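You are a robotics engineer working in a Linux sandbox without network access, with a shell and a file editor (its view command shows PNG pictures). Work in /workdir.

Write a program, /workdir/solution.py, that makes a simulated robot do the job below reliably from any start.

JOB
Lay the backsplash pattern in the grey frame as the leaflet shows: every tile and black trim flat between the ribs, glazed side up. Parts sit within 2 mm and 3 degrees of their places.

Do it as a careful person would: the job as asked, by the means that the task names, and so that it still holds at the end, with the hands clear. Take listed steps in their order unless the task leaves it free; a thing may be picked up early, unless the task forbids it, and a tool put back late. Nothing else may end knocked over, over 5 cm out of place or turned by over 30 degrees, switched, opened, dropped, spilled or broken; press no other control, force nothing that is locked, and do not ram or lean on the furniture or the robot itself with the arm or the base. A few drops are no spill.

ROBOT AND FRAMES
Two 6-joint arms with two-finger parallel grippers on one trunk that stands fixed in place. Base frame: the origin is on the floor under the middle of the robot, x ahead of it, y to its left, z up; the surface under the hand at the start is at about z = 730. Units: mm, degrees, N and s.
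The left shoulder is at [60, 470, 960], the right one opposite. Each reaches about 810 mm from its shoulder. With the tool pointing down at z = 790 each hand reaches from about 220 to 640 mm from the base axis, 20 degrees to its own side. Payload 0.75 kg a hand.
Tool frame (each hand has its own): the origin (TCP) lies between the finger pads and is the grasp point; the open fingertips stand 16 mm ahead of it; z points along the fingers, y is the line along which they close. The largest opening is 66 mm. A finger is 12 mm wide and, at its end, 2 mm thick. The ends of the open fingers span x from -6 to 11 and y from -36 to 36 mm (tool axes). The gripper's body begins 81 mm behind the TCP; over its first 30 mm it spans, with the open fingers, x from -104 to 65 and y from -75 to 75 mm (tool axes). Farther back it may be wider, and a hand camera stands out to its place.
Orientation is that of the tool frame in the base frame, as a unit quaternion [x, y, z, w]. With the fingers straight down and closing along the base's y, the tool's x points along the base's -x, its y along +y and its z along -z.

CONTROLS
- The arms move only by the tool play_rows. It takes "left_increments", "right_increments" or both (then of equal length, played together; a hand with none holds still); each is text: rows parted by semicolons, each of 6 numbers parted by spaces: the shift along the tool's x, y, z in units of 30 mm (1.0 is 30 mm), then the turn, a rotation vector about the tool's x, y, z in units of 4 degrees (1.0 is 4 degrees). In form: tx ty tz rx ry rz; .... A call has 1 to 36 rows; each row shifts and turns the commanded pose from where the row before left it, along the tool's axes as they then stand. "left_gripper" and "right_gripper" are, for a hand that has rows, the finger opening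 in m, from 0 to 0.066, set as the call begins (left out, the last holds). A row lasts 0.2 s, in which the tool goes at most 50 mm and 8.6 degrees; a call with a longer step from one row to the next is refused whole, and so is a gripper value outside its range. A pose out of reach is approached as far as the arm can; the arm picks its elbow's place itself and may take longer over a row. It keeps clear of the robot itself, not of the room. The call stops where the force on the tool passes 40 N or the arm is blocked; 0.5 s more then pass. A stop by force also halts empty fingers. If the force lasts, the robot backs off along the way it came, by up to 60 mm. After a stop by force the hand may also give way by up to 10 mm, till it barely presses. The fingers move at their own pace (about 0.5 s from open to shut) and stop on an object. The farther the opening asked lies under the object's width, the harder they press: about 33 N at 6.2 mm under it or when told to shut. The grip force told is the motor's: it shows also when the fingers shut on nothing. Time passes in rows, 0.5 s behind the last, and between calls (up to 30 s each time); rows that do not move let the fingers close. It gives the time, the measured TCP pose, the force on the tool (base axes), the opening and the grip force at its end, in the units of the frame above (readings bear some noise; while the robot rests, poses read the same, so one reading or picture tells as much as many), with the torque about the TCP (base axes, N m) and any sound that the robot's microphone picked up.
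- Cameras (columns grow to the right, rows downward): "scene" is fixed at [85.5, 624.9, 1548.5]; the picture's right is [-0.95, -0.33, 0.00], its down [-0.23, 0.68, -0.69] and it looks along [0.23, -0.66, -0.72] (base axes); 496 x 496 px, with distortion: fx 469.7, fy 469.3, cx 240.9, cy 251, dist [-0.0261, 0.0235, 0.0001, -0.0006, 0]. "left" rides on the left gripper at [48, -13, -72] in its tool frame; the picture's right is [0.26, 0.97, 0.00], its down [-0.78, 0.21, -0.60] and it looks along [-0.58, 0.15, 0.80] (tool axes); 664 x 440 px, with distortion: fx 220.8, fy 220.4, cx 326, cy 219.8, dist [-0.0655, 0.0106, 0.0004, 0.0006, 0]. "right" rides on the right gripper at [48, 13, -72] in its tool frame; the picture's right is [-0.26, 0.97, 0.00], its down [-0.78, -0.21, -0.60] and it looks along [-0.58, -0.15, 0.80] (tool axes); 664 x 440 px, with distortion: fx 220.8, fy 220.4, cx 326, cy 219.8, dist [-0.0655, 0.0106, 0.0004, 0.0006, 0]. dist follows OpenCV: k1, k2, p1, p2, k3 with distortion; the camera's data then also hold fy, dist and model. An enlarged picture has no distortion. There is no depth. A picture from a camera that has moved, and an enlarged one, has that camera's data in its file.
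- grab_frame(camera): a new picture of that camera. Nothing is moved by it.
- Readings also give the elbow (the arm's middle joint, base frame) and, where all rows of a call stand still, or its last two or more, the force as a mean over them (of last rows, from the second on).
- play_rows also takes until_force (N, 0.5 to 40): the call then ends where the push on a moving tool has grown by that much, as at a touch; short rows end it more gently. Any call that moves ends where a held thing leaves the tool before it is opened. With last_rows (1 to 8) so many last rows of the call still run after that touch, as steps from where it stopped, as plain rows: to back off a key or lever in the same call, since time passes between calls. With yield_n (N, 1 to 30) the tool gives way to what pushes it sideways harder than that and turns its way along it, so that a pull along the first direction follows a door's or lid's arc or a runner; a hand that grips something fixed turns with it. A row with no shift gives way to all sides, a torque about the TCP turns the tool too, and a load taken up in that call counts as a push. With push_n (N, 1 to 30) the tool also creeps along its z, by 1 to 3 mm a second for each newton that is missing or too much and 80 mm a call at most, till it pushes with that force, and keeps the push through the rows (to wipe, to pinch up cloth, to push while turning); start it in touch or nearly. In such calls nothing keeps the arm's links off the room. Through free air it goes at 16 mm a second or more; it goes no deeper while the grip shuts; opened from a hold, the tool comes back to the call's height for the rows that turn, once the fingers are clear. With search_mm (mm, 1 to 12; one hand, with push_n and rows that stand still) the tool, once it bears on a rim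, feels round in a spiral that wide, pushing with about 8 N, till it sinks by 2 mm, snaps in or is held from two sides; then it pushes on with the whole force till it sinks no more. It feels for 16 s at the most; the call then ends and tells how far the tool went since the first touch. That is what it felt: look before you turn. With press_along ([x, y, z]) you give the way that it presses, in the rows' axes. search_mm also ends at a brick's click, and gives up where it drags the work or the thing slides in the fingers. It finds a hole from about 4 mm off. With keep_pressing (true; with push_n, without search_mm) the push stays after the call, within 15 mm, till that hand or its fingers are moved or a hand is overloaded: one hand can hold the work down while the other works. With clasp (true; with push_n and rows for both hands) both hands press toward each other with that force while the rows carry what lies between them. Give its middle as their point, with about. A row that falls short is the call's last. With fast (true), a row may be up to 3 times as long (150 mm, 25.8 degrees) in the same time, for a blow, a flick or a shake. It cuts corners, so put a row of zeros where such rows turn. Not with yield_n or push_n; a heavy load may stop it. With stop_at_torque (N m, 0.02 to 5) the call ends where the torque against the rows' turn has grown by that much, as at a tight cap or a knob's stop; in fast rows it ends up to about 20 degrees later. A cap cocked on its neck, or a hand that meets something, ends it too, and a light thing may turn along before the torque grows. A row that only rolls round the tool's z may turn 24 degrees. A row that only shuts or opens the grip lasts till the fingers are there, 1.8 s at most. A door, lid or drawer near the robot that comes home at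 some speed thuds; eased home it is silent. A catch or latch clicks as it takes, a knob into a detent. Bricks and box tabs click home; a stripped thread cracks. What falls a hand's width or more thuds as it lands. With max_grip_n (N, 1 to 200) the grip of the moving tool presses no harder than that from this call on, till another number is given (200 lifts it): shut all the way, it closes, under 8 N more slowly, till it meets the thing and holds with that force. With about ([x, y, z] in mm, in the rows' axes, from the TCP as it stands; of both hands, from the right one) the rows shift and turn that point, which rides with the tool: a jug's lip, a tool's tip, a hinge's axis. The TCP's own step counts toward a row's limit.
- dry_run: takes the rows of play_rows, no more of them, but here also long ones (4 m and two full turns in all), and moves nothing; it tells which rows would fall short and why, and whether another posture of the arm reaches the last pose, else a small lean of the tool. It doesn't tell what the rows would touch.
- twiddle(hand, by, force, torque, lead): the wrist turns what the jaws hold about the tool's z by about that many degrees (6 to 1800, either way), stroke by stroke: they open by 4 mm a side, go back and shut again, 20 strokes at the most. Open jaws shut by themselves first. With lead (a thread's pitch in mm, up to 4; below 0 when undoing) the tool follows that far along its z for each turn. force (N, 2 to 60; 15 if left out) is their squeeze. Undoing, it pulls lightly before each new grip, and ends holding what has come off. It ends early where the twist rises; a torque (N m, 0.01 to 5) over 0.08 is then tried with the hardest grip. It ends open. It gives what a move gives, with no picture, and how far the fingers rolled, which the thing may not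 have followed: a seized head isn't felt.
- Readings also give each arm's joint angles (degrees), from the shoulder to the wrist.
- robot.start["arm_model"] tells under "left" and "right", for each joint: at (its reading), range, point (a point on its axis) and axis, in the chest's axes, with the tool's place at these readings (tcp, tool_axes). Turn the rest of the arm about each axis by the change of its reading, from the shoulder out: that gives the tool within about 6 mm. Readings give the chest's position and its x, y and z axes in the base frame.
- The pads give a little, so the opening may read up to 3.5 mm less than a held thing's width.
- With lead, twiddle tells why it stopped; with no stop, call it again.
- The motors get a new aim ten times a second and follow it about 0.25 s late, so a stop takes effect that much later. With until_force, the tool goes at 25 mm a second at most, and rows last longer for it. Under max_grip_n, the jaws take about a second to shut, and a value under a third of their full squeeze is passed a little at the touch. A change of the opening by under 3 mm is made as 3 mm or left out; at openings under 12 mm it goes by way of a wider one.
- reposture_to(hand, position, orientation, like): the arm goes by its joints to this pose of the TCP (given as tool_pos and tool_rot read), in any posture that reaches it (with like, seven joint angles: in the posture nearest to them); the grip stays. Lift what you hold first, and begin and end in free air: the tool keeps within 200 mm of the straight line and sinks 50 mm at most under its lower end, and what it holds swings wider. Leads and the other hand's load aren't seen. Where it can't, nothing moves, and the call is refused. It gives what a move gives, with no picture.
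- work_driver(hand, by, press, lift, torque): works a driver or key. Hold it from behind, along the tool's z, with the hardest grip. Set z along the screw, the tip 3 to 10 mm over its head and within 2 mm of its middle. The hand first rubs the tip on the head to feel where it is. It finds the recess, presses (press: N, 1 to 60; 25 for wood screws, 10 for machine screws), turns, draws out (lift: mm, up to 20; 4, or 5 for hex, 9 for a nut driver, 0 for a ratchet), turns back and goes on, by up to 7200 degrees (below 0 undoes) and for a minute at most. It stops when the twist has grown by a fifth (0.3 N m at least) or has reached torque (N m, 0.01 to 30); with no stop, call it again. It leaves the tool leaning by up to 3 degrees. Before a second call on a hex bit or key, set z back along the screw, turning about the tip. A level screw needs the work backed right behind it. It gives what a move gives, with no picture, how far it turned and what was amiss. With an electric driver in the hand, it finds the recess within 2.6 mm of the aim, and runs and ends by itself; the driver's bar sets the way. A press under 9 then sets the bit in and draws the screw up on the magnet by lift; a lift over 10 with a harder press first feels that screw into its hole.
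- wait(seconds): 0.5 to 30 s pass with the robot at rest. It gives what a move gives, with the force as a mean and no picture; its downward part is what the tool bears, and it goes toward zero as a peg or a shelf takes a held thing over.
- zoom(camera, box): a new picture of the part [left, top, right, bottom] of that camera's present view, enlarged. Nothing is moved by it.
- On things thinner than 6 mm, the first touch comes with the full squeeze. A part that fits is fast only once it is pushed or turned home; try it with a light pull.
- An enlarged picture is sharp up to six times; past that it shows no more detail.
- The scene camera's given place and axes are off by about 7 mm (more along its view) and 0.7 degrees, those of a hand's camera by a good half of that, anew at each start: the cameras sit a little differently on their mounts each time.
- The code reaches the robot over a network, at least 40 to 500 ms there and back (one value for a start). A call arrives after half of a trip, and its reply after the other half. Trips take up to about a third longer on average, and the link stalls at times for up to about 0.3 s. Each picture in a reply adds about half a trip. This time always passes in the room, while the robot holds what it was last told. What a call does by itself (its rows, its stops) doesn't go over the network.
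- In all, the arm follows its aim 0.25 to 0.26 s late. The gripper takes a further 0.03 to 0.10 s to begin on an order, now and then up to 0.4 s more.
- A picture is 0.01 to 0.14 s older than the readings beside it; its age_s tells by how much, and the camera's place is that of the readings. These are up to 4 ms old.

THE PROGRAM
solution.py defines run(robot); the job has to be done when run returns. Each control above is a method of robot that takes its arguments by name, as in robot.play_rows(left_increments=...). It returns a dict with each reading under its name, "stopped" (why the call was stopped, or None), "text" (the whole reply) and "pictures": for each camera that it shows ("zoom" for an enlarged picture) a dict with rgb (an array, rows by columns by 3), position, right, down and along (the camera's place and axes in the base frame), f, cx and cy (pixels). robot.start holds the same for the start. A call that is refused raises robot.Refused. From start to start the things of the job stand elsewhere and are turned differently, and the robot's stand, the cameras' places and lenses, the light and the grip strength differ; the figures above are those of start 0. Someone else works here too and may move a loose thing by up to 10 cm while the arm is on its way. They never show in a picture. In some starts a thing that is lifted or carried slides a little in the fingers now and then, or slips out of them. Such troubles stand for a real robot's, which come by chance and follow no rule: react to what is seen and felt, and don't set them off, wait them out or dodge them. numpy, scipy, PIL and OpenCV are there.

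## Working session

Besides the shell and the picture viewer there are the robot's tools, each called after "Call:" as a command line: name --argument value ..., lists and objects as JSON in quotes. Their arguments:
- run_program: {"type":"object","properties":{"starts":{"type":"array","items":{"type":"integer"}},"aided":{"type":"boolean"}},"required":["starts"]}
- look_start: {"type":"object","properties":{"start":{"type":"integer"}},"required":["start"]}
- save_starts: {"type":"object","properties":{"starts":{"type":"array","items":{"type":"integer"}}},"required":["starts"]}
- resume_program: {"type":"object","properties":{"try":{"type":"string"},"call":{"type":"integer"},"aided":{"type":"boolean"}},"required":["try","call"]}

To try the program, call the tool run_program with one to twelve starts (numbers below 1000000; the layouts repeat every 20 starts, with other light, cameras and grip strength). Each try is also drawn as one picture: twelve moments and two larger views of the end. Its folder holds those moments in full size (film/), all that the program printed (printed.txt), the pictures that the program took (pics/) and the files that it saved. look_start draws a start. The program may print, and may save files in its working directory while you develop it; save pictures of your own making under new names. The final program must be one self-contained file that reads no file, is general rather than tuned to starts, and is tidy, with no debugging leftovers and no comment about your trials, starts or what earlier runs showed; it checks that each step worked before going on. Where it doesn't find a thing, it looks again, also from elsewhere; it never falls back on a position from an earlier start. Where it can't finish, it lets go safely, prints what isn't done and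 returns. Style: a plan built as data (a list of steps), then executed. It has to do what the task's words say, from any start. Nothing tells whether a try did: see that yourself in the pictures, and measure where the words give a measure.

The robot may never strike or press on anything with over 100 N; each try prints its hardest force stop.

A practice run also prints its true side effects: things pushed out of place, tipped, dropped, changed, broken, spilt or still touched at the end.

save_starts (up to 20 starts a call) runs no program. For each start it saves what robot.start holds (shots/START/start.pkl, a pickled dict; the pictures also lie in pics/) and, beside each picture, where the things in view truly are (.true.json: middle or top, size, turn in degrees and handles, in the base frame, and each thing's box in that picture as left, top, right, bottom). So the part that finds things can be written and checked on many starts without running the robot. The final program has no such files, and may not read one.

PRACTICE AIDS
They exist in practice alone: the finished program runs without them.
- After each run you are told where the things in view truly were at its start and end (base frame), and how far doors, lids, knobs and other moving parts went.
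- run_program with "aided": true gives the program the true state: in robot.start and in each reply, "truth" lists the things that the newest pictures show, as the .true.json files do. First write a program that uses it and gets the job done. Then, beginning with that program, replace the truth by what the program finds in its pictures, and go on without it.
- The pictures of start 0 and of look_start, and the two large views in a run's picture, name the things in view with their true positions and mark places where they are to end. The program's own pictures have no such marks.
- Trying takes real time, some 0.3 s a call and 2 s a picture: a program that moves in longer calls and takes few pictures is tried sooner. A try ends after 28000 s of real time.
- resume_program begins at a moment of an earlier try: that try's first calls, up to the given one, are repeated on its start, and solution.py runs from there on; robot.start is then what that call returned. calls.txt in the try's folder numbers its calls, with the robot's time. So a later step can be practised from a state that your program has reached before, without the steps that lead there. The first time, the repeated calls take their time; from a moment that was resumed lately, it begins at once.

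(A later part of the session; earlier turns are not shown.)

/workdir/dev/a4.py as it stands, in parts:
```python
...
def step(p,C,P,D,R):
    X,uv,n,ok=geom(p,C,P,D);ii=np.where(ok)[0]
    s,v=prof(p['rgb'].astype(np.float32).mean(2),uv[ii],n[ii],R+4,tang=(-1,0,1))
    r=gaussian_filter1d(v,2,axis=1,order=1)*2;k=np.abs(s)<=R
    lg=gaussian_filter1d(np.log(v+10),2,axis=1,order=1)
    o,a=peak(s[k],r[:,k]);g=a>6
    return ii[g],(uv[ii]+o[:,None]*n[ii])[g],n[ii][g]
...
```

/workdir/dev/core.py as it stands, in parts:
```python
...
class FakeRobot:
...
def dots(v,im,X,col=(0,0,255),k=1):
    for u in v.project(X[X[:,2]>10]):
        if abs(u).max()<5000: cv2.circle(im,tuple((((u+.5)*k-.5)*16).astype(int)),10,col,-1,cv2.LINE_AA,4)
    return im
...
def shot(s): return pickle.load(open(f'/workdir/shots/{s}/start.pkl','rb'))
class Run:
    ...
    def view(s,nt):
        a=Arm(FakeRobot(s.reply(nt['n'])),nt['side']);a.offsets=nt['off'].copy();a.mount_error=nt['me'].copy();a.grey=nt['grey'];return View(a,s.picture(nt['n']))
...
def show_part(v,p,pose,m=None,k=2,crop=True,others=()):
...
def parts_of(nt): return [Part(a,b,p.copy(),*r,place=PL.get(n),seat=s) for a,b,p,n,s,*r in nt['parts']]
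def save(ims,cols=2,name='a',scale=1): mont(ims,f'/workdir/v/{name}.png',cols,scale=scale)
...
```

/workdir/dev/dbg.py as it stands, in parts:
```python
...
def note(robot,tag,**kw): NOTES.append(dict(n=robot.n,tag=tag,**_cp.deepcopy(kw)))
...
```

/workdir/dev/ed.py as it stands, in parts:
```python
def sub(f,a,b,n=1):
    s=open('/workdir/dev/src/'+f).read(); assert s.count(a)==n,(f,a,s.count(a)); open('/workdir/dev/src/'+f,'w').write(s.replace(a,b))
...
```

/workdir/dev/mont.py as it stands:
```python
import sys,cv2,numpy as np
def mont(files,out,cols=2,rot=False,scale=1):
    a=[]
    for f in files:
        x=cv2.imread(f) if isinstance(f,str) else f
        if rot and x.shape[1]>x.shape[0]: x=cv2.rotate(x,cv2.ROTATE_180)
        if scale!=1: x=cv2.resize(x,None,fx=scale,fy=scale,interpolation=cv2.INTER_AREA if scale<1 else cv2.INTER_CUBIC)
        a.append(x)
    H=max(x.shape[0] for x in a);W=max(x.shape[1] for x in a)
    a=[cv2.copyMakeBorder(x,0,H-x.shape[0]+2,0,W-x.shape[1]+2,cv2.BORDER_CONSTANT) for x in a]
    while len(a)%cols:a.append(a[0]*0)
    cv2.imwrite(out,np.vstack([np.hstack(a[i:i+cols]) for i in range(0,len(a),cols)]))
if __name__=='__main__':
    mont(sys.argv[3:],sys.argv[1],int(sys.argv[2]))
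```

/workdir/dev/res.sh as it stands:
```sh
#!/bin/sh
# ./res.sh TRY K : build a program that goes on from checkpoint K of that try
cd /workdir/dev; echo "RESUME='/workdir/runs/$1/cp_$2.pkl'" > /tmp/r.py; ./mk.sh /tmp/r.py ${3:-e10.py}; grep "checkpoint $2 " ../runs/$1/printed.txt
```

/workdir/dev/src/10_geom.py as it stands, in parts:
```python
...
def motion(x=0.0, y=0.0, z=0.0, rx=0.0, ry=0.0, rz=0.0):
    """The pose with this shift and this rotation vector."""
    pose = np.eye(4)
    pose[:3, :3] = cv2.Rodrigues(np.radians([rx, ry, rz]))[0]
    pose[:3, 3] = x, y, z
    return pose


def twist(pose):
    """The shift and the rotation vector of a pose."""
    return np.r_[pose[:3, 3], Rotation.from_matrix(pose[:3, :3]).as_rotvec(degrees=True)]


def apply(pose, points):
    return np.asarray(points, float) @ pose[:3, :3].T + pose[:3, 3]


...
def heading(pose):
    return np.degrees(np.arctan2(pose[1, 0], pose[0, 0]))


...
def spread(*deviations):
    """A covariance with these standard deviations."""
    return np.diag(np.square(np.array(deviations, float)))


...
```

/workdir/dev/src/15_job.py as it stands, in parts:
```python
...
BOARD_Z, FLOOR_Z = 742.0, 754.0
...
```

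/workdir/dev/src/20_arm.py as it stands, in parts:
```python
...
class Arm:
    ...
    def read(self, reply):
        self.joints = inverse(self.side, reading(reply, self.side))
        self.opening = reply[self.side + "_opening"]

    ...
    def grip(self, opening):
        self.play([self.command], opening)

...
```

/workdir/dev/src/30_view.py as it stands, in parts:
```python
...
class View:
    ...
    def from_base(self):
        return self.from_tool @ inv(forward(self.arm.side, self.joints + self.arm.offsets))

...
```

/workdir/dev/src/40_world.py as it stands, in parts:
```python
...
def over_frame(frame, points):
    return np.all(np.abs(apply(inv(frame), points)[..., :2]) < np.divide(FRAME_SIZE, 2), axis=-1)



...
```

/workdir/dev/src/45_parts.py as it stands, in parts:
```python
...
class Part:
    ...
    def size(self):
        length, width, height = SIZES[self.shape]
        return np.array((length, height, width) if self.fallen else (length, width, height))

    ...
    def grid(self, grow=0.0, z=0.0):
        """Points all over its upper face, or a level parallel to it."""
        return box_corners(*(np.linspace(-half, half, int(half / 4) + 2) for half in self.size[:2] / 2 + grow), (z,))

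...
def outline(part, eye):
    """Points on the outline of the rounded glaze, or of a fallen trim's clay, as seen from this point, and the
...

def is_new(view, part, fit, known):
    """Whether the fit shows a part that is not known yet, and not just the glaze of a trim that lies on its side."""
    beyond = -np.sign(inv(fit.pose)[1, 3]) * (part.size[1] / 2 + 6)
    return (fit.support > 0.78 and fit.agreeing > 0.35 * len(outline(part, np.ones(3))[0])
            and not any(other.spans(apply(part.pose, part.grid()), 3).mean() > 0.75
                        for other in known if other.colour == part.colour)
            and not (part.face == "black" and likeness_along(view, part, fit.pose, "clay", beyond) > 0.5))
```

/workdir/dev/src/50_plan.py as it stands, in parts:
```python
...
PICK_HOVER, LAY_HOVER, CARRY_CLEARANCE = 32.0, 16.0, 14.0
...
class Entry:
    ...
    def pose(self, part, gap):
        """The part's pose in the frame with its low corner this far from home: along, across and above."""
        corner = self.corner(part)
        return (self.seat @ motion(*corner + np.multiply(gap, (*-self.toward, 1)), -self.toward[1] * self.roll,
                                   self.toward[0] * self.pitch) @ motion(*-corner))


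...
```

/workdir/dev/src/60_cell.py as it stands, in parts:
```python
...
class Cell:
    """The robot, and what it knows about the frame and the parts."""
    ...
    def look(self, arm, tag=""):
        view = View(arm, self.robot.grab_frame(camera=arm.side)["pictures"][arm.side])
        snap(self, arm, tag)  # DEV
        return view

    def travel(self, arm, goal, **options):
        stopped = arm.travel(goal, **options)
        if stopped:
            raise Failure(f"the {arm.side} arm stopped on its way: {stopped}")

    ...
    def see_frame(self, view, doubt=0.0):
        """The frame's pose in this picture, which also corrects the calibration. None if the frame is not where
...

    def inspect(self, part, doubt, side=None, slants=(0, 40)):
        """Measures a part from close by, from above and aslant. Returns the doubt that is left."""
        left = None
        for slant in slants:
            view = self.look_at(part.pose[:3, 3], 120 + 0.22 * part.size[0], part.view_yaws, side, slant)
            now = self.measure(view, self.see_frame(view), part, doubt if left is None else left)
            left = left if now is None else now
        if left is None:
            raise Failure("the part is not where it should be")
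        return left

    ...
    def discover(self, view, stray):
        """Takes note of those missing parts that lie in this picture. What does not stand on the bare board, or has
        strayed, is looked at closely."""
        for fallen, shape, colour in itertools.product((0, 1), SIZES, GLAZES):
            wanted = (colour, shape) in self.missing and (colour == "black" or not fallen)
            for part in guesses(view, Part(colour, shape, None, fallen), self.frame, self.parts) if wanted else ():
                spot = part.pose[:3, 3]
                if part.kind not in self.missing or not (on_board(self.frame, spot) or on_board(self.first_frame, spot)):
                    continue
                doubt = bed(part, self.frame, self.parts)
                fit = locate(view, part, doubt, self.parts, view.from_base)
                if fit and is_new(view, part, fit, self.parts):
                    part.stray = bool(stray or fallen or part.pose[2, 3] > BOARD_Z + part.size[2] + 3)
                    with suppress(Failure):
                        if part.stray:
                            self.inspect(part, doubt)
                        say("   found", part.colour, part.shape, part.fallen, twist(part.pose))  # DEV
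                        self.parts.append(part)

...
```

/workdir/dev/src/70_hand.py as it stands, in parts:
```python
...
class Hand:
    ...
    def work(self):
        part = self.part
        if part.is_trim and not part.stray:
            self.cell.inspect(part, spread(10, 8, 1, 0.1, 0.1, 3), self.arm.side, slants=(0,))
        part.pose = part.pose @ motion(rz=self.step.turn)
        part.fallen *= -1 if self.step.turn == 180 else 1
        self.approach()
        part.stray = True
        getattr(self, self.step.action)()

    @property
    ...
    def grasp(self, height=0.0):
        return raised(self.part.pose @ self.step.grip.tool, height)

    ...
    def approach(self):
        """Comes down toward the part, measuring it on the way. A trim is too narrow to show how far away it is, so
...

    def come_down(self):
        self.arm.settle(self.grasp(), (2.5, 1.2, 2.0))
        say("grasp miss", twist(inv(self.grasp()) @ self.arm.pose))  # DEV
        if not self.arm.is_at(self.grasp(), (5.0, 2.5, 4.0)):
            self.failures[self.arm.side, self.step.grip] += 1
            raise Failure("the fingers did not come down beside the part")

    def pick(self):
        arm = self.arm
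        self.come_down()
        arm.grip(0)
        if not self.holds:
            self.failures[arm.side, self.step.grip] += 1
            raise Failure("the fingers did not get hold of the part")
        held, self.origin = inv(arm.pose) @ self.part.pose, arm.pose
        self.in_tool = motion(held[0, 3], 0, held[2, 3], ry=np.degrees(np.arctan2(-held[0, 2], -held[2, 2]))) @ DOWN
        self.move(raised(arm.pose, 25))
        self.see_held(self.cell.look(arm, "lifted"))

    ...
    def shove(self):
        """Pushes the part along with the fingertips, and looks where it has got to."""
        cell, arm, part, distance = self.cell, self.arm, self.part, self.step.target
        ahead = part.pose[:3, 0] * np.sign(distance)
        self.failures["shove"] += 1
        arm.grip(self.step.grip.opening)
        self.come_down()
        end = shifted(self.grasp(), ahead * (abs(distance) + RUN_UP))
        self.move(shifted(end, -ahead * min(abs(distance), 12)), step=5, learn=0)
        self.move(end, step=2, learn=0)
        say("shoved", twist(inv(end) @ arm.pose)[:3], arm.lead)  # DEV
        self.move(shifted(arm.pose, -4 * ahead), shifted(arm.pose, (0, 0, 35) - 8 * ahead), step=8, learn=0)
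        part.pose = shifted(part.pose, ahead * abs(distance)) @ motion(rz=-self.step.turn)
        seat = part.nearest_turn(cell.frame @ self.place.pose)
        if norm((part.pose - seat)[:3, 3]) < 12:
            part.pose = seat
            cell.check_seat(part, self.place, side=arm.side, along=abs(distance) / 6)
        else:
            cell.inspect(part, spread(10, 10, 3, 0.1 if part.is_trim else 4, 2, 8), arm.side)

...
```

```bash
cd /workdir/dev; cat > q50.py <<'E'
from core import *
import core
QUIET=True
def offline(n,st):
    r=Run(n,st)
    cell=Cell(FakeRobot(shot(0)))
    first=[x for x in r.notes]
    k=next(i for i,x in enumerate(first) if x['tag']=='pick')
    views=[x for x in first[:k] if x['tag']=='at']
    s=next(i for i,x in enumerate(views) if x['grey'] is not None and i>=7)
    def insp(part,doubt,side=None,slants=(0,40)): print('  inspect wanted',part.colour,part.shape,part.fallen,twist(part.pose))
    cell.inspect=insp
    for nt in views[7:]:
        F=nt['frame'];cell.calibration.frame_state=np.r_[F[:3,3],heading(F)];cell.first_frame=F
        v=r.view(nt)
        t=time.time();a=len(cell.parts);cell.discover(v,False);print('  note',nt['n'],len(cell.parts)-a,'t',round(time.time()-t,1))
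        if not cell.missing: break
    print(n,st,'missing',dict(cell.missing),len(cell.parts),'old',len(first[k]['parts']))
    old=parts_of(first[k])
    d=[min(norm(p.pose[:3,3]-o.pose[:3,3]) for o in old if o.kind==p.kind) for p in cell.parts]
    print('  diff',np.array(d), [p.stray for p in cell.parts].count(True))
core.say=lambda *a:None
for n,st in eval(sys.argv[1]): offline(n,st)
E
python3 q50.py "[(17,13),(17,3),(17,4),(17,1),(17,10),(17,2),(18,17),(18,9),(15,0),(15,16)]"
```

```text
  note 20 5 t 1.0
  note 22 2 t 0.5
  note 24 0 t 0.3
  note 26 5 t 1.0
  note 29 6 t 0.9
  note 31 2 t 0.4
17 13 missing {} 20 old 20
  diff [2.36 1.75 3.41 2.53 0.93 0.07 0.01 1.62 1.65 0.01 0.34 0.26 0.46 0.22 0.38 0.57 0.   0.   0.31 0.22] 0
  note 20 6 t 1.1
  note 22 2 t 0.9
  note 24 0 t 0.2
  note 27 6 t 0.6
  note 29 5 t 0.6
  note 31 1 t 0.2
17 3 missing {} 20 old 20
  diff [  0.42   0.41   0.01   0.54   4.57   0.05   0.03   0.     0.43   0.43   0.87 179.13   0.17   0.45   0.4    0.64   0.43   0.01   0.     0.21] 0
  note 20 5 t 1.7
  note 22 2 t 1.4
  note 24 0 t 0.7
  note 26 6 t 1.9
  note 29 5 t 1.0
  note 31 2 t 0.4
17 4 missing {} 20 old 20
  diff [4.25 2.81 6.01 3.68 1.92 0.09 0.01 2.04 2.24 3.04 0.01 0.46 0.19 0.94 0.45 0.86 0.01 0.84 0.23 0.1 ] 0
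  note 20 5 t 0.7
  note 22 2 t 1.7
  note 24 0 t 0.6
  note 27 6 t 1.3
  note 29 5 t 0.8
  note 31 2 t 0.3
17 1 missing {} 20 old 20
  diff [0.78 0.47 0.   0.73 5.1  0.03 0.   2.65 2.25 2.12 0.06 0.21 0.34 1.24 1.45 1.21 0.   0.   0.43 0.23] 0
  note 20 5 t 0.9
  note 22 2 t 0.6
  note 24 0 t 0.3
  note 26 5 t 1.4
  note 29 5 t 0.9
  note 31 2 t 0.7
  note 33 0 t 0.1
  note 35 0 t 0.4
  note 37 0 t 0.2
  note 39 0 t 0.5
  note 41 0 t 0.3
  note 44 0 t 0.3
  note 46 1 t 0.4
17 10 missing {} 20 old 19
  diff [  1.38   0.76   0.71   2.22   0.37   2.39   0.28   1.69   1.65   1.53   1.99   2.37   1.46   0.42   1.32   1.57   1.95   0.46   0.13 100.33] 0
  note 20 5 t 0.6
  note 22 2 t 1.2
  note 24 0 t 0.2
  note 26 6 t 1.1
  note 29 5 t 0.7
  note 31 2 t 0.2
17 2 missing {} 20 old 20
  diff [2.21 1.54 3.22 2.27 0.46 0.06 0.   0.64 1.16 0.98 0.02 0.24 0.15 0.39 0.18 0.52 0.   0.   0.21 0.26] 0
  note 20 5 t 0.7
  note 22 2 t 0.6
  note 24 0 t 0.3
  note 27 7 t 1.8
  note 29 4 t 1.0
  note 31 2 t 0.5
18 17 missing {} 20 old 20
  diff [1.54 1.1  0.   1.35 3.54 0.05 2.73 2.77 3.23 2.93 2.94 0.14 4.47 0.42 0.89 1.13 0.01 1.01 0.44 0.36] 0
  note 20 5 t 0.6
  note 22 1 t 0.5
  note 24 0 t 0.3
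  note 27 6 t 1.8
  note 29 5 t 0.8
  note 31 2 t 0.7
  note 33 0 t 0.2
  note 35 0 t 0.1
  note 37 0 t 0.4
  note 39 0 t 0.1
  note 41 1 t 0.5
18 9 missing {} 20 old 20
  diff [1.16 1.03 0.   1.08 0.02 0.03 0.76 0.71 3.01 0.09 0.83 1.   2.78 1.19 1.63 1.42 0.62 2.18 1.7  0.04] 0
  note 19 8 t 1.2
  note 21 2 t 0.8
  note 23 0 t 0.3
  note 26 6 t 0.9
  note 28 2 t 0.8
15 0 missing {('black', 'long trim'): 2} 18 old 21
  diff [2.27 1.53 1.32 1.28 1.42 1.13 1.77 1.2  0.34 0.44 0.37 0.34 0.   0.03 0.3  0.04 0.02 0.01] 0
  note 19 8 t 1.6
  note 21 2 t 0.6
  note 23 0 t 0.5
  note 26 5 t 0.7
  note 28 2 t 0.7
15 16 missing {('white', 'long'): 1, ('black', 'long trim'): 2} 17 old 20
  diff [2.1  2.07 1.67 1.6  1.46 2.01 1.74 1.19 0.31 0.41 0.86 1.18 0.   0.04 1.33 0.03 0.01] 0
```

```bash
cd /workdir/dev; cat > q51.py <<'E'
exec(open('q50.py').read().split('core.say')[0].replace("    print('  diff'","    return r,cell,old,d\n    print('  diff'"))
core.say=lambda *a:None
r,cell,old,d=offline(17,3)
for p,x in zip(cell.parts,d): print(p.kind,twist(p.pose),round(x))
print()
for p in old: print(p.kind,twist(p.pose))
v=r.view(r.note(27));im=bgr(v,2)
for p in cell.parts: dots(v,im,apply(v.from_base@p.pose,p.grid()),(0,0,255),2)
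save([im],1)
E
python3 q51.py
```

```text
  note 20 6 t 1.6
  note 22 2 t 1.3
  note 24 0 t 0.5
  note 27 6 t 1.3
  note 29 5 t 0.7
  note 31 1 t 0.2
17 3 missing {} 20 old 20
('green', 'long') [471.91 365.24 753.98  -0.     0.04   0.65] 0
('green', 'long') [353.16 447.24 754.02   0.     0.   178.58] 0
('green', 'long') [235.9  362.87 754.44  -0.    -0.     0.63] 0
('white', 'long') [471.07 448.24 754.1    0.01   0.03   2.71] 1
('white', 'long') [354.16 364.03 754.34  -0.01  -0.01   3.79] 5
('white', 'long') [237.1  279.47 754.21  -0.03  -0.     2.61] 0
('green', 'long') [472.34 281.84 753.95   0.06  -0.   178.63] 0
('white', 'long') [354.61 280.56 754.16  -0.    -0.01   3.61] 0
('blue', 'square') [ 239.75 -363.65  753.99    0.01    0.01   92.5 ] 0
('blue', 'square') [ 238.77 -284.02  753.94    0.01    0.01   93.72] 0
('yellow', 'square') [ 319.67 -363.75  754.03    0.01    0.     88.34] 1
('black', 'short trim') [284.3  -27.97 764.1   -0.01   0.01  90.73] 179
('black', 'long trim') [246.18  38.41 763.72  -0.02   0.02  90.77] 0
('black', 'long trim') [202.63  37.2  763.99  -0.01   0.01  90.74] 0
('blue', 'square') [ 477.29 -280.77  753.95    0.      0.02    0.24] 0
('blue', 'square') [ 318.06 -282.54  754.02    0.      0.     93.7 ] 1
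('yellow', 'square') [ 409.66 -267.63  754.02    0.01   -0.01  148.1 ] 0
('white', 'square') [ 478.49 -360.57  753.97    0.04   -0.    177.49] 0
('white', 'square') [ 398.86 -361.5   753.96    0.03    0.    178.56] 0
('black', 'short trim') [ 397.6  -213.17  763.78   -0.      0.04    0.73] 0

('green', 'long') [235.89 362.87 754.44  -0.01  -0.01   0.63]
('white', 'long') [237.13 279.47 754.17  -0.11   0.     2.6 ]
('green', 'long') [472.32 281.84 753.97   0.2   -0.   178.63]
('white', 'long') [354.61 280.56 754.16  -0.01  -0.03   3.61]
('green', 'long') [471.73 365.61 753.9   -0.     0.11   0.59]
('green', 'long') [352.79 447.42 754.02   0.     0.05 178.62]
('white', 'long') [470.59 448.48 754.1    0.04   0.05   2.65]
('white', 'long') [349.8  362.71 754.05   0.02  -0.07   6.65]
('black', 'long trim') [246.18  38.58 763.7   -0.09   0.09  90.75]
('black', 'long trim') [202.7   37.64 763.95  -0.06   0.06  90.76]
('white', 'square') [ 478.48 -360.57  753.98    0.14   -0.01  177.47]
('white', 'square') [ 398.86 -361.5   753.96    0.1     0.01  178.54]
('blue', 'square') [ 477.51 -281.1   753.93    0.04    0.04    0.53]
('blue', 'square') [ 318.34 -283.12  753.96    0.04    0.01    3.59]
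('blue', 'square') [ 239.37 -363.85  754.07    0.01    0.03    2.75]
('blue', 'square') [ 238.36 -284.06  754.08    0.02    0.02    3.66]
('yellow', 'square') [ 409.85 -268.01  753.97    0.05   -0.01  148.39]
('yellow', 'square') [ 319.23 -363.01  753.91    0.07   -0.02   87.65]
('black', 'short trim') [ 397.79 -213.15  763.7    -0.      0.13    0.7 ]
('black', 'short trim') [ 397.23 -167.01  763.72    0.      0.15    0.6 ]
```

View /workdir/v/a.png

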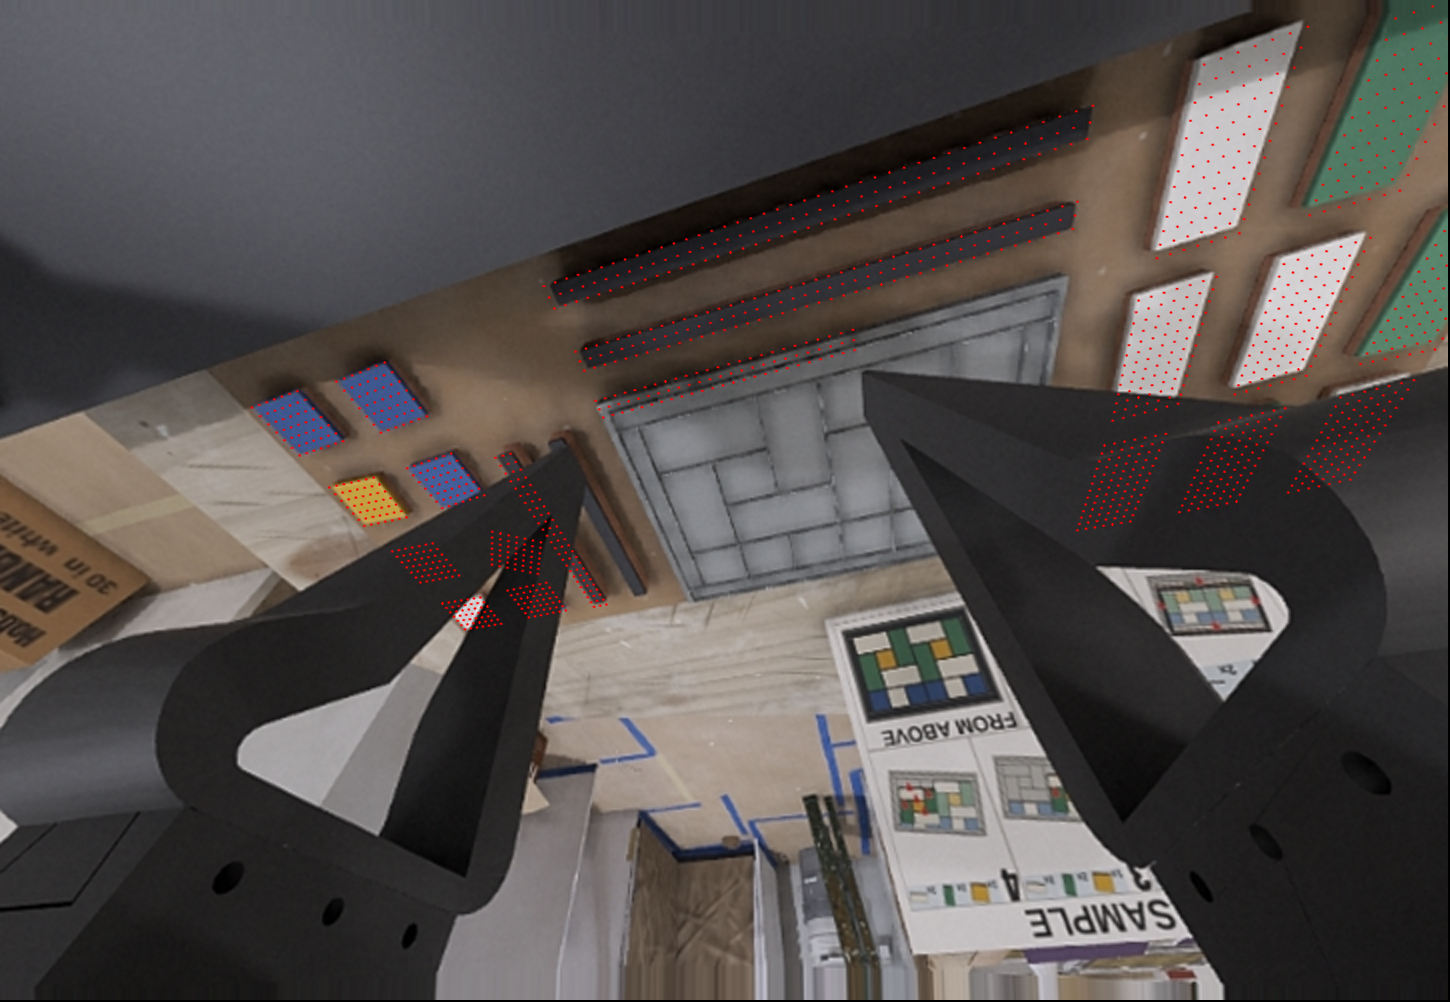

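```bash
cd /workdir/dev; python3 - <<'E'
from ed import *
sub('src/45_parts.py','''def is_new(view, part, fit, known):
    """Whether the fit shows a part that is not known yet, and not just the glaze of a trim that lies on its side."""
    beyond = -np.sign(inv(fit.pose)[1, 3]) * (part.size[1] / 2 + 6)
    return (fit.support > 0.78 and fit.agreeing > 0.35 * len(outline(part, np.ones(3))[0])
''','''def is_new(view, part, fit, frame, known):
    """Whether the fit shows a part that is not known yet, and not just the frame's shaded side or the glaze of a
    trim that lies on its side."""
    beyond = -np.sign(inv(fit.pose)[1, 3]) * (part.size[1] / 2 + 6)
    underside = apply(part.pose, part.grid(-2, -part.size[2]))
    return (fit.support > 0.78 and fit.agreeing > 0.35 * len(outline(part, np.ones(3))[0])
            and np.mean(over_frame(frame, underside) & (underside[:, 2] < FLOOR_Z - 7)) < 0.1
''')
sub('src/60_cell.py','is_new(view, part, fit, self.parts)','is_new(view, part, fit, self.frame, self.parts)')
E
cat ed.py | head -20; python3 q50.py "[(17,3)]"; ./res.sh 017_start3 17
```

```text
def sub(f,a,b,n=1):
    s=open('/workdir/dev/src/'+f).read(); assert s.count(a)==n,(f,a,s.count(a)); open('/workdir/dev/src/'+f,'w').write(s.replace(a,b))
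def between(f,a,b,new):
    s=open('/workdir/dev/src/'+f).read(); i=s.index(a); j=s.index(b,i) if b else len(s); open('/workdir/dev/src/'+f,'w').write(s[:i]+new+s[j:])
  note 20 6 t 1.3
  note 22 2 t 1.2
  note 24 0 t 0.3
  note 27 6 t 0.9
  note 29 5 t 0.7
  note 31 1 t 0.2
17 3 missing {} 20 old 20
  diff [  0.42   0.41   0.01   0.54   4.57   0.05   0.03   0.     0.43   0.43   0.87 179.13   0.17   0.45   0.4    0.64   0.43   0.01   0.     0.21] 0
checkpoint 17 call 482Traceback (most recent call last):
  File "<stdin>", line 2, in <module>
  File "/workdir/dev/ed.py", line 2, in sub
    s=open('/workdir/dev/src/'+f).read(); assert s.count(a)==n,(f,a,s.count(a)); open('/workdir/dev/src/'+f,'w').write(s.replace(a,b))
      ~~~~^^^^^^^^^^^^^^^^^^^^^^^
FileNotFoundError: [Errno 2] No such file or directory: '/workdir/dev/src/src/45_parts.py'
```

```bash
cd /workdir/dev; python3 - <<'E'
from ed import *
sub('45_parts.py','''def is_new(view, part, fit, known):
    """Whether the fit shows a part that is not known yet, and not just the glaze of a trim that lies on its side."""
    beyond = -np.sign(inv(fit.pose)[1, 3]) * (part.size[1] / 2 + 6)
    return (fit.support > 0.78 and fit.agreeing > 0.35 * len(outline(part, np.ones(3))[0])
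''','''def is_new(view, part, fit, frame, known):
    """Whether the fit shows a part that is not known yet, and not just the frame's shaded side or the glaze of a
    trim that lies on its side."""
    beyond = -np.sign(inv(fit.pose)[1, 3]) * (part.size[1] / 2 + 6)
    underside = apply(part.pose, part.grid(-2, -part.size[2]))
    return (fit.support > 0.78 and fit.agreeing > 0.35 * len(outline(part, np.ones(3))[0])
            and np.mean(over_frame(frame, underside) & (underside[:, 2] < FLOOR_Z - 7)) < 0.1
''')
sub('60_cell.py','is_new(view, part, fit, self.parts)','is_new(view, part, fit, self.frame, self.parts)')
E
python3 q50.py "[(17,3)]"; ./res.sh 017_start3 17
```

```text
  note 20 6 t 1.0
  note 22 2 t 1.0
  note 24 0 t 0.3
  note 27 5 t 1.0
  note 29 5 t 0.8
  note 31 2 t 0.3
17 3 missing {} 20 old 20
  diff [0.42 0.41 0.01 0.54 4.57 0.05 0.03 0.   0.43 0.43 0.87 0.17 0.45 0.4  0.64 0.43 0.01 0.   0.21 0.11] 0
checkpoint 17 call 482
```

Call:
resume_program --try "017_start3" --call 482 --aided true

```text
start 3: the program ran to its end; ended at 1152 s after 249 calls; force stops 0; side effects: none; picture: runs/020_start3/film.png
truly, at the start (base frame, mm): setting frame middle [405.0, 40.0, 750.0], turned -90.0 degrees; long tile middle [355.0, 279.0, 748.0], turned 3.0 degrees; long tile middle [355.0, 445.0, 748.0], turned -2.0 degrees; long tile middle [473.0, 362.0, 748.0], turned 0.0 degrees; long tile middle [237.0, 279.0, 748.0], turned 2.0 degrees; square tile middle [407.0, -271.0, 748.0], turned -122.0 degrees; long tile middle [355.0, 362.0, 748.0], turned 3.0 degrees; long tile middle [473.0, 279.0, 748.0], turned -2.0 degrees; long tile middle [237.0, 362.0, 748.0], turned 0.0 degrees; long tile middle [473.0, 445.0, 748.0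], turned 2.0 degrees; square tile middle [315.0, -365.0, 748.0], turned -93.0 degrees; square tile middle [235.0, -285.0, 748.0], turned -87.0 degrees; square tile middle [395.0, -365.0, 748.0], turned -92.0 degrees; square tile middle [475.0, -285.0, 748.0], turned -90.0 degrees; square tile middle [235.0, -365.0, 748.0], turned -88.0 degrees; square tile middle [475.0, -365.0, 748.0], turned -93.0 degrees
truly, at the end (base frame, mm): setting frame middle [405.0, 40.0, 750.0], turned -90.0 degrees; long tile middle [429.0, 136.0, 760.0], turned -90.0 degrees; long tile middle [405.0, -80.0, 760.0], turned 0.0 degrees; long tile middle [357.0, 160.0, 760.0], turned 0.0 degrees; long tile middle [333.0, 88.0, 760.0], turned -90.0 degrees; square tile middle [381.0, 112.0, 760.0], turned -90.0 degrees; long tile middle [429.0, -8.0, 760.0], turned -90.0 degrees; long tile middle [405.0, 64.0, 760.0], turned 0.0 degrees; long tile middle [357.0, 16.0, 760.0], turned -180.0 degrees; long tile middle [333.0, -56.0, 760.0], turned -90.0 degrees; square tile middle [381.0, -32.0, 760.0], turned 0.0 degrees; square tile middle [477.0, 16.0, 760.0], turned 180.0 degrees; square tile middle [477.0, -32.0, 760.0], turned -90.0 degrees; square tile middle [477.0, 160.0, 760.0], turned 89.0 degrees; square tile middle [477.0, -80.0, 760.0], turned 0.0 degrees; square tile middle [477.0, 112.0, 760.0], turned 0.0 degrees
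21 -0.06  0.06 -0.04]
   locate long trim [(np.float32(3.0), 238, 238, 0)] [-4.45 -0.26 -0.34 -0.01 -1.81  0.26]
      found black long trim 0 [507.45 108.28 776.97   0.79  -0.77  90.71]
   survey missing {} 20
   STEP far trim shove left 20/0/-171.5/12.0 call 697 68.76955962977414
   frame left 101 110 moved [-0.81  0.33 -0.54  0.07  0.02 -0.04]
   part 75 238 moved [ 1.07 -0.29 -0.39  0.    0.13 -0.84] 2.0
far trim: the part is no longer where it was seen
   frame left 1620 1634 moved [-0.41 -0.25  0.07  0.01  0.32  0.03]
   frame left 678 724 moved [ 0.24  0.19  0.08  0.05 -0.04 -0.03]
   locate long trim [(np.float32(2.06), 15, 238, 0)] [ 2.47 -0.47 -2.66 -0.   -0.67  2.57]
   frame left 954 1045 moved [ 0.01  0.14  0.15 -0.01  0.01 -0.02]
   locate long trim [(np.float32(0.22), 18, 103, 0)] [ 2.48  1.56  3.51 -0.   -0.94  1.58]
   locate long trim [(np.float32(2.89), 212, 238, 0)] [ 4.3   0.33 -0.43  0.    1.32  1.07]
   frame left 519 567 moved [ 0.03 -0.03 -0.06  0.09 -0.03 -0.02]
   locate long trim [(np.float32(2.66), 158, 238, 0)] [ 0.96  1.64  2.43  0.   -0.57  0.48]
   frame left 443 476 moved [-0.08  0.01  0.39 -0.09  0.07 -0.06]
   locate long trim [(np.float32(3.0), 238, 238, 0)] [-4.14 -0.22 -0.22 -0.01 -1.74  0.25]
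      found black long trim 0 [507.36 108.32 777.08   0.79  -0.77  90.72]
   survey missing {} 20
   STEP far trim shove left 20/0/-171.5/12.0 call 712 68.79346365319824
   frame left 86 106 moved [-0.5   0.02 -0.39  0.08  0.01 -0.04]
   part 80 238 moved [ 1.35  0.03 -0.15  0.    0.11 -1.09] 8.0
far trim: the part is no longer where it was seen
   frame left 1619 1630 moved [-0.46  0.11  0.09  0.04  0.3   0.04]
   frame left 711 761 moved [ 0.02 -0.18 -0.4   0.03 -0.03 -0.  ]
   locate long trim [(np.float32(2.52), 129, 238, 0)] [-1.49  2.09  5.41 -0.    1.87  1.26]
   frame left 948 1035 moved [ 0.22 -0.45  0.46 -0.06 -0.02 -0.03]
   locate long trim [(np.float32(2.88), 210, 238, 0)] [ 7.6   0.27 -0.61 -0.    0.69  1.28]
   frame left 487 560 moved [ 0.08  0.16 -0.21  0.04  0.   -0.02]
   locate long trim [(np.float32(2.8), 191, 238, 0)] [ 5.98  0.58  1.34  0.    1.61 -0.34]
   frame left 413 444 moved [ 0.14  0.27  0.16 -0.08  0.06 -0.07]
   locate long trim [(np.float32(3.0), 238, 238, 0)] [-7.7   0.52  0.49  0.01 -3.21  0.74]
      found black long trim 0 [507.86 108.5  776.76   0.74  -0.7   90.61]
   survey missing {} 20
Could not lay the far trim the part is no longer where it was seen
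calls 731 real s 417 robot s 1151.3
```

```bash
cd /workdir/dev; head -70 ../runs/020_start3/printed.txt | cut -c1-200; python3 - <<'E'
from core import *
r=Run(20,3)
print([(n['n'],n['tag']) for n in r.notes[:30]])
E
```

```text
   STEP far trim lay left 0/0/0/6.5 call 482 (array([ 1, -1]), 12, -90, np.float64(63.800000000000004))
   frame left 1054 1057 moved [-0.08  0.01 -0.12  0.02  0.17 -0.02]
   locate long trim [(np.float32(3.0), 238, 238, 0)] [ 2.96 -0.4  -3.42 -0.    0.01 -0.21]
   frame left 462 462 moved [-0.45  0.35  0.08  0.07  0.07 -0.12]
   part 163 163 moved [-0.12 -0.2   0.07  0.    0.02 -0.14] 8.0
   frame left 300 316 moved [-0.27  0.15  0.09  0.13  0.12 -0.08]
   part 161 161 moved [ 0.12  0.18  0.09 -0.    0.01 -0.01] 7.0
   grasp miss [-0.11 -0.29  0.38  0.05 -0.13  0.07]
   held 86 86 moved [-0.    0.16  0.    0.01  0.02  0.27] 13.3
   held 80 81 moved [-0.    0.02 -0.01 -0.   -0.02 -0.02] 13.3
   frame left 470 471 moved [ 0.25  0.28 -0.3   0.05 -0.03 -0.01]
   gap above [63.28  3.77  8.72]
   frame left 175 189 moved [ 0.03 -0.22 -0.26 -0.    0.    0.04]
   gap landed [63.34  4.02  1.01] [ 0.23 -0.17 -0.15] [ 0.06 -0.28 -0.59  0.12  0.22 -0.14]
   gap across [65.72  0.5  -1.86] [-65.32  -4.25   2.24  12.08   1.14   0.48] [-0.45 -2.53  0.22  0.15 -0.28 -0.04]
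   frame left 396 397 moved [ 0.82 -0.26 -0.22  0.01 -0.01  0.06]
   locate long trim [(np.float32(2.83), 198, 238, 0)] [-4.28  0.54 -3.08  0.   -1.55 -0.15]
   frame left 255 256 moved [ 0.33 -0.75  0.6  -0.08 -0.05 -0.11]
   locate long trim [(np.float32(3.0), 238, 238, 0)] [ 3.   -0.79  0.7  -0.01  1.36  0.28]
   SEAT far trim [64.7   0.7   3.25] [-64.66  -0.3    0.66  -0.01   0.93   0.14] [0.7  0.5  0.38 0.17 0.18 0.18] 
   STEP far trim shove left 20/0/-171.5/12.0 call 510 68.90740417178304
   frame left 64 72 moved [-0.88  0.24 -0.23  0.13  0.13  0.  ]
   part 102 238 moved [ 1.3  -1.99 -0.17 -0.    0.08 -0.82] 33.0
far trim: the part is no longer where it was seen
   frame left 1613 1634 moved [-0.41 -0.14 -0.23  0.02  0.37  0.09]
   frame left 631 682 moved [ 0.3   0.19 -0.18  0.1  -0.01  0.02]
   locate long trim [(np.float32(2.02), 4, 238, 0)] [-2.26 -2.   -1.38 -0.    0.69  1.58]
   frame left 953 1038 moved [ 0.43 -0.03  0.22 -0.02 -0.01  0.03]
   locate long trim [(np.float32(2.88), 209, 238, 0)] [ 6.14  0.11 -1.22 -0.    0.97  1.3 ]
   frame left 489 562 moved [-0.26  0.08 -0.1   0.05 -0.   -0.03]
   locate long trim [(np.float32(2.83), 198, 238, 0)] [ 4.29  0.69  1.55  0.    1.   -0.21]
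   frame left 442 470 moved [-0.22 -0.01  0.53 -0.07  0.07 -0.12]
   locate long trim [(np.float32(3.0), 238, 238, 0)] [-6.85  0.6   0.66  0.01 -2.88  0.65]
      found black long trim 0 [508.07 108.38 775.7    0.73  -0.69  90.62]
   survey missing {} 20
   STEP far trim shove left 20/0/-171.5/12.0 call 525 69.04390981593988
   frame left 73 90 moved [-0.92  0.27 -0.54  0.16  0.09 -0.04]
   part 78 238 moved [ 1.48 -1.04 -0.21  0.    0.09 -0.65] 2.0
far trim: the part is no longer where it was seen
   frame left 1615 1634 moved [-0.28 -0.5  -0.2   0.02  0.36  0.07]
   frame left 661 712 moved [ 0.22  0.21  0.02  0.08 -0.03  0.01]
   locate long trim [(np.float32(2.03), 6, 238, 0)] [-0.99 -0.28 -0.82  0.    0.39  2.  ]
   frame left 957 1045 moved [ 0.13 -0.2   0.41 -0.02  0.01 -0.  ]
   locate long trim [(np.float32(2.91), 217, 238, 0)] [ 7.68  0.11 -5.58 -0.    1.2   1.21]
   frame left 519 568 moved [ 0.06 -0.05 -0.19  0.07 -0.02 -0.01]
   locate long trim [(np.float32(2.67), 160, 238, 0)] [ 1.    1.77  2.58 -0.   -0.56  0.43]
   frame left 444 475 moved [-0.01 -0.14  0.22 -0.03  0.08 -0.09]
   locate long trim [(np.float32(3.0), 238, 238, 0)] [-3.94 -0.31 -0.25 -0.02 -1.63  0.23]
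      found black long trim 0 [507.66 108.12 776.18   0.78  -0.77  90.74]
   survey missing {} 20
   STEP far trim shove left 20/0/-171.5/12.0 call 540 68.7643036902439
   frame left 86 106 moved [-0.89  0.34 -0.56  0.11  0.04 -0.05]
   part 112 238 moved [ 0.76 -1.41 -0.29 -0.    0.08 -0.69] 36.0
far trim: the part is no longer where it was seen
   frame left 1614 1629 moved [-0.22 -0.41  0.37  0.02  0.34  0.07]
   frame left 658 712 moved [ 0.08  0.22 -0.37  0.08 -0.01  0.01]
   frame left 974 1063 moved [-0.02 -0.05  0.25 -0.03  0.01 -0.02]
   locate long trim [(np.float32(2.89), 213, 238, 0)] [ 3.57  0.13 -5.11  0.    1.26  1.14]
   frame left 528 576 moved [ 0.05  0.3  -0.18  0.09 -0.02 -0.01]
   locate long trim [(np.float32(2.66), 157, 238, 0)] [ 0.92  1.52  2.23  0.   -0.57  0.48]
   frame left 442 470 moved [-0.19 -0.09  0.52 -0.05  0.09 -0.09]
   locate long trim [(np.float32(3.0), 238, 238, 0)] [-3.88 -0.2  -0.18 -0.01 -1.67  0.24]
      found black long trim 0 [507.46 108.24 776.47   0.79  -0.76  90.74]
   survey missing {} 20
   STEP far trim shove left 20/0/-171.5/12.0 call 555 68.85289164267473
   frame left 110 116 moved [-1.09  0.34 -0.45  0.1   0.09 -0.01]
   part 110 238 moved [ 1.2  -0.6  -0.26  0.    0.1  -0.91] 35.0
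far trim: the part is no longer where it was seen
   frame left 1614 1634 moved [-0.14 -0.28  0.03 -0.01  0.34  0.07]
   frame left 675 721 moved [ 0.33  0.07  0.04  0.05 -0.03 -0.02]
[(486, 'at'), (488, 'pick'), (490, 'pick'), (494, 'lifted'), (496, 'hover'), (502, 'landed'), (508, 'at'), (510, 'at'), (512, 'pick'), (517, 'at'), (519, 'at'), (521, 'at'), (523, 'at'), (525, 'at'), (527, 'pick'), (532, 'at'), (534, 'at'), (536, 'at'), (538, 'at'), (540, 'at'), (542, 'pick'), (547, 'at'), (549, 'at'), (551, 'at'), (553, 'at'), (555, 'at'), (557, 'pick'), (562, 'at'), (564, 'at'), (566, 'at')]
```

```bash
cd /workdir/dev; cat > q52.py <<'E'
from core import *
r=Run(int(sys.argv[1]),int(sys.argv[2]));ims=[]
for n in eval(sys.argv[3]):
    nt=r.note(n);v=r.view(nt);ps=parts_of(nt)
    i=int(sys.argv[4]) if len(sys.argv)>4 else max(range(len(ps)),key=lambda i:(ps[i].stray and not ps[i].place))
    p=ps[i];print(n,nt['tag'],p.kind,twist(p.pose))
    ims.append(show_part(v,p,v.from_base@p.pose,others=ps,crop=False,k=1.5 if 0 else 2)[100:800,200:1250])
save(ims,2,scale=0.75)
E
python3 q52.py 20 3 "[508,510,512,527]" 8; python3 - <<'E'
from core import *
r=Run(20,3)
for i,p in enumerate(parts_of(r.note(512))): print(i,p.kind,p.place is None,p.stray)
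E
```

```text
508 at ('black', 'long trim') [508.3  106.92 777.55   0.88   0.88 -89.47]
510 at ('black', 'long trim') [508.8  111.26 774.56  -0.34  -0.34 -89.62]
512 pick ('black', 'long trim') [508.03 108.26 775.28   0.72   0.74 -89.34]
527 pick ('black', 'long trim') [202.7   37.64 763.95  -0.06   0.06  90.76]
0 ('green', 'long') False False
1 ('white', 'long') False False
2 ('green', 'long') False False
3 ('white', 'long') False False
4 ('green', 'long') False False
5 ('green', 'long') False False
6 ('white', 'long') False False
7 ('white', 'long') False False
8 ('black', 'long trim') True True
9 ('black', 'long trim') True False
10 ('white', 'square') False False
11 ('white', 'square') False False
12 ('blue', 'square') False False
13 ('blue', 'square') False False
14 ('blue', 'square') False False
15 ('blue', 'square') False False
16 ('yellow', 'square') False False
17 ('yellow', 'square') False False
18 ('black', 'short trim') True False
19 ('black', 'short trim') True False
```

View /workdir/v/a.png

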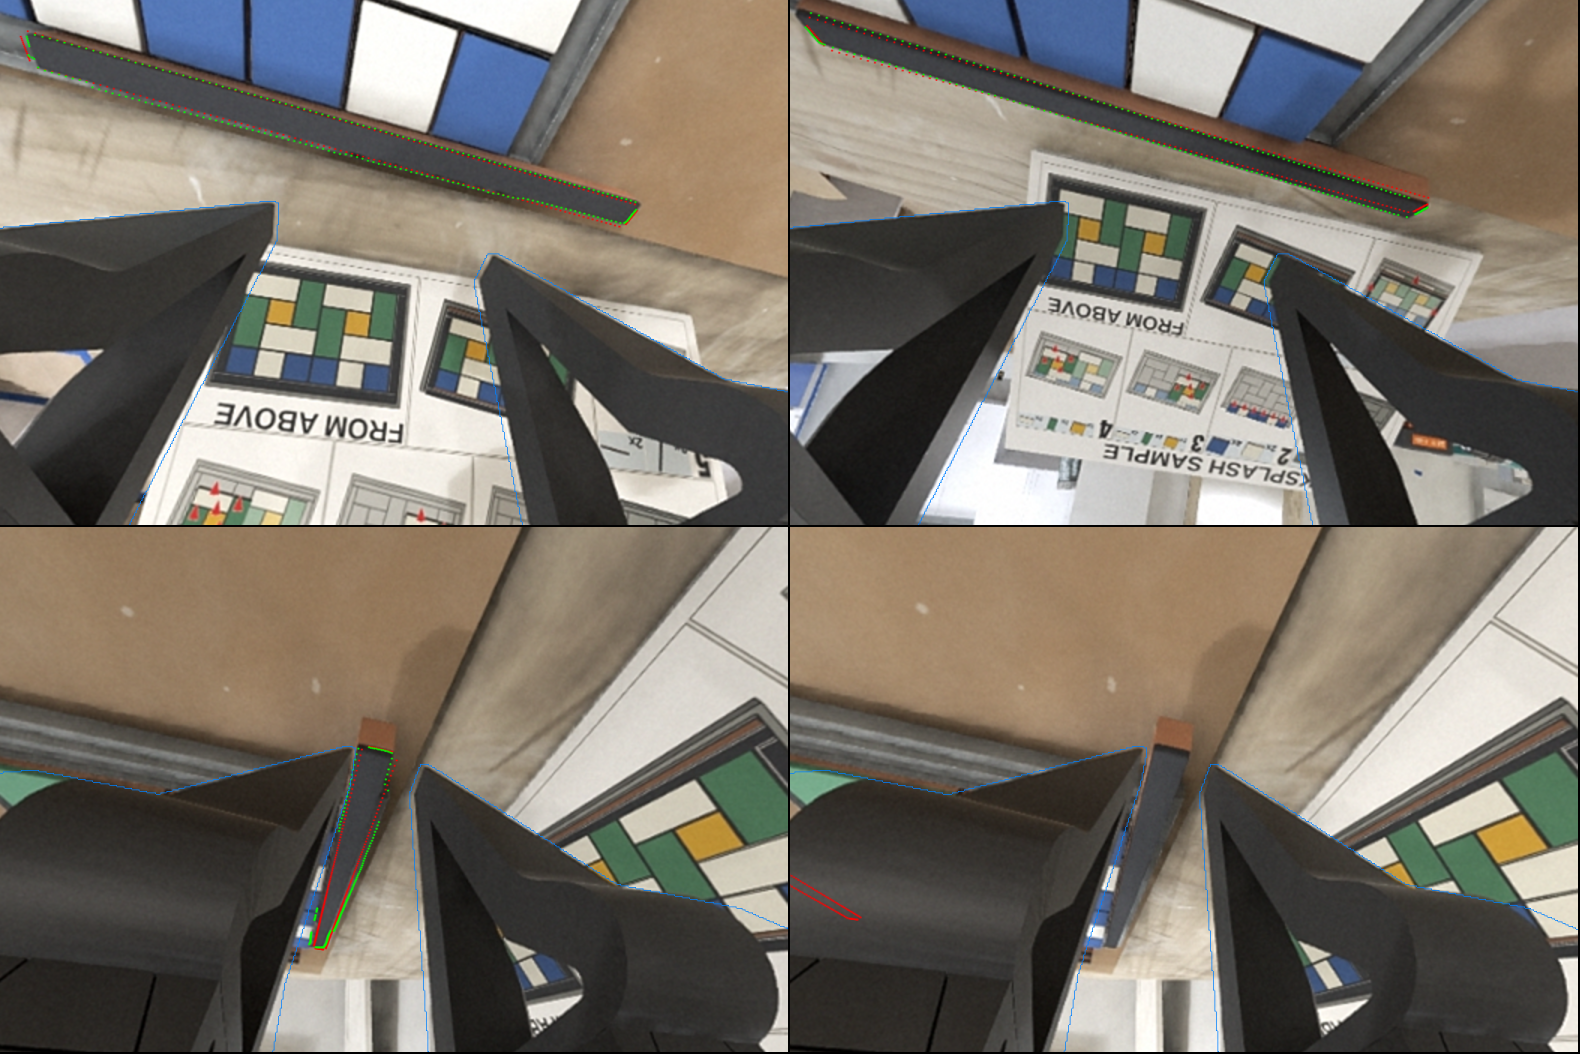

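```bash
cd /workdir/dev; python3 - <<'E'
from ed import *
sub('70_hand.py','''        part = self.part
        if part.is_trim and not part.stray:
            self.cell.inspect(part, spread(10, 8, 1, 0.1, 0.1, 3), self.arm.side, slants=(0,))
        part.pose = part.pose @ motion(rz=self.step.turn)
        part.fallen *= -1 if self.step.turn == 180 else 1
        self.approach()
        part.stray = True
        getattr(self, self.step.action)()
''','''        part = self.part
        if not part.stray and (part.is_trim or self.step.action == "shove"):
            self.cell.inspect(part, spread(10, 8, 1, 0.1, 0.1, 3), self.arm.side, slants=(0,))
        part.pose = part.pose @ motion(rz=self.step.turn)
        part.fallen *= -1 if self.step.turn == 180 else 1
        getattr(self, self.step.action)()
''')
sub('70_hand.py','''    def come_down(self):
''','''    def come_down(self):
        self.part.stray = True
''')
sub('70_hand.py','''        arm = self.arm
        self.come_down()
''','''        arm = self.arm
        self.approach()
        self.come_down()
''')
sub('70_hand.py','''        arm.grip(self.step.grip.opening)
        self.come_down()
''','''        cell.travel(arm, self.grasp(PICK_HOVER), opening=self.step.grip.opening)
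        cell.see_frame(cell.look(arm, "shove"))
        self.come_down()
''')
sub('60_cell.py','slants=(0, 40)','slants=(15, 50)')
E
./res.sh 017_start3 17
```

```text
checkpoint 17 call 482
```

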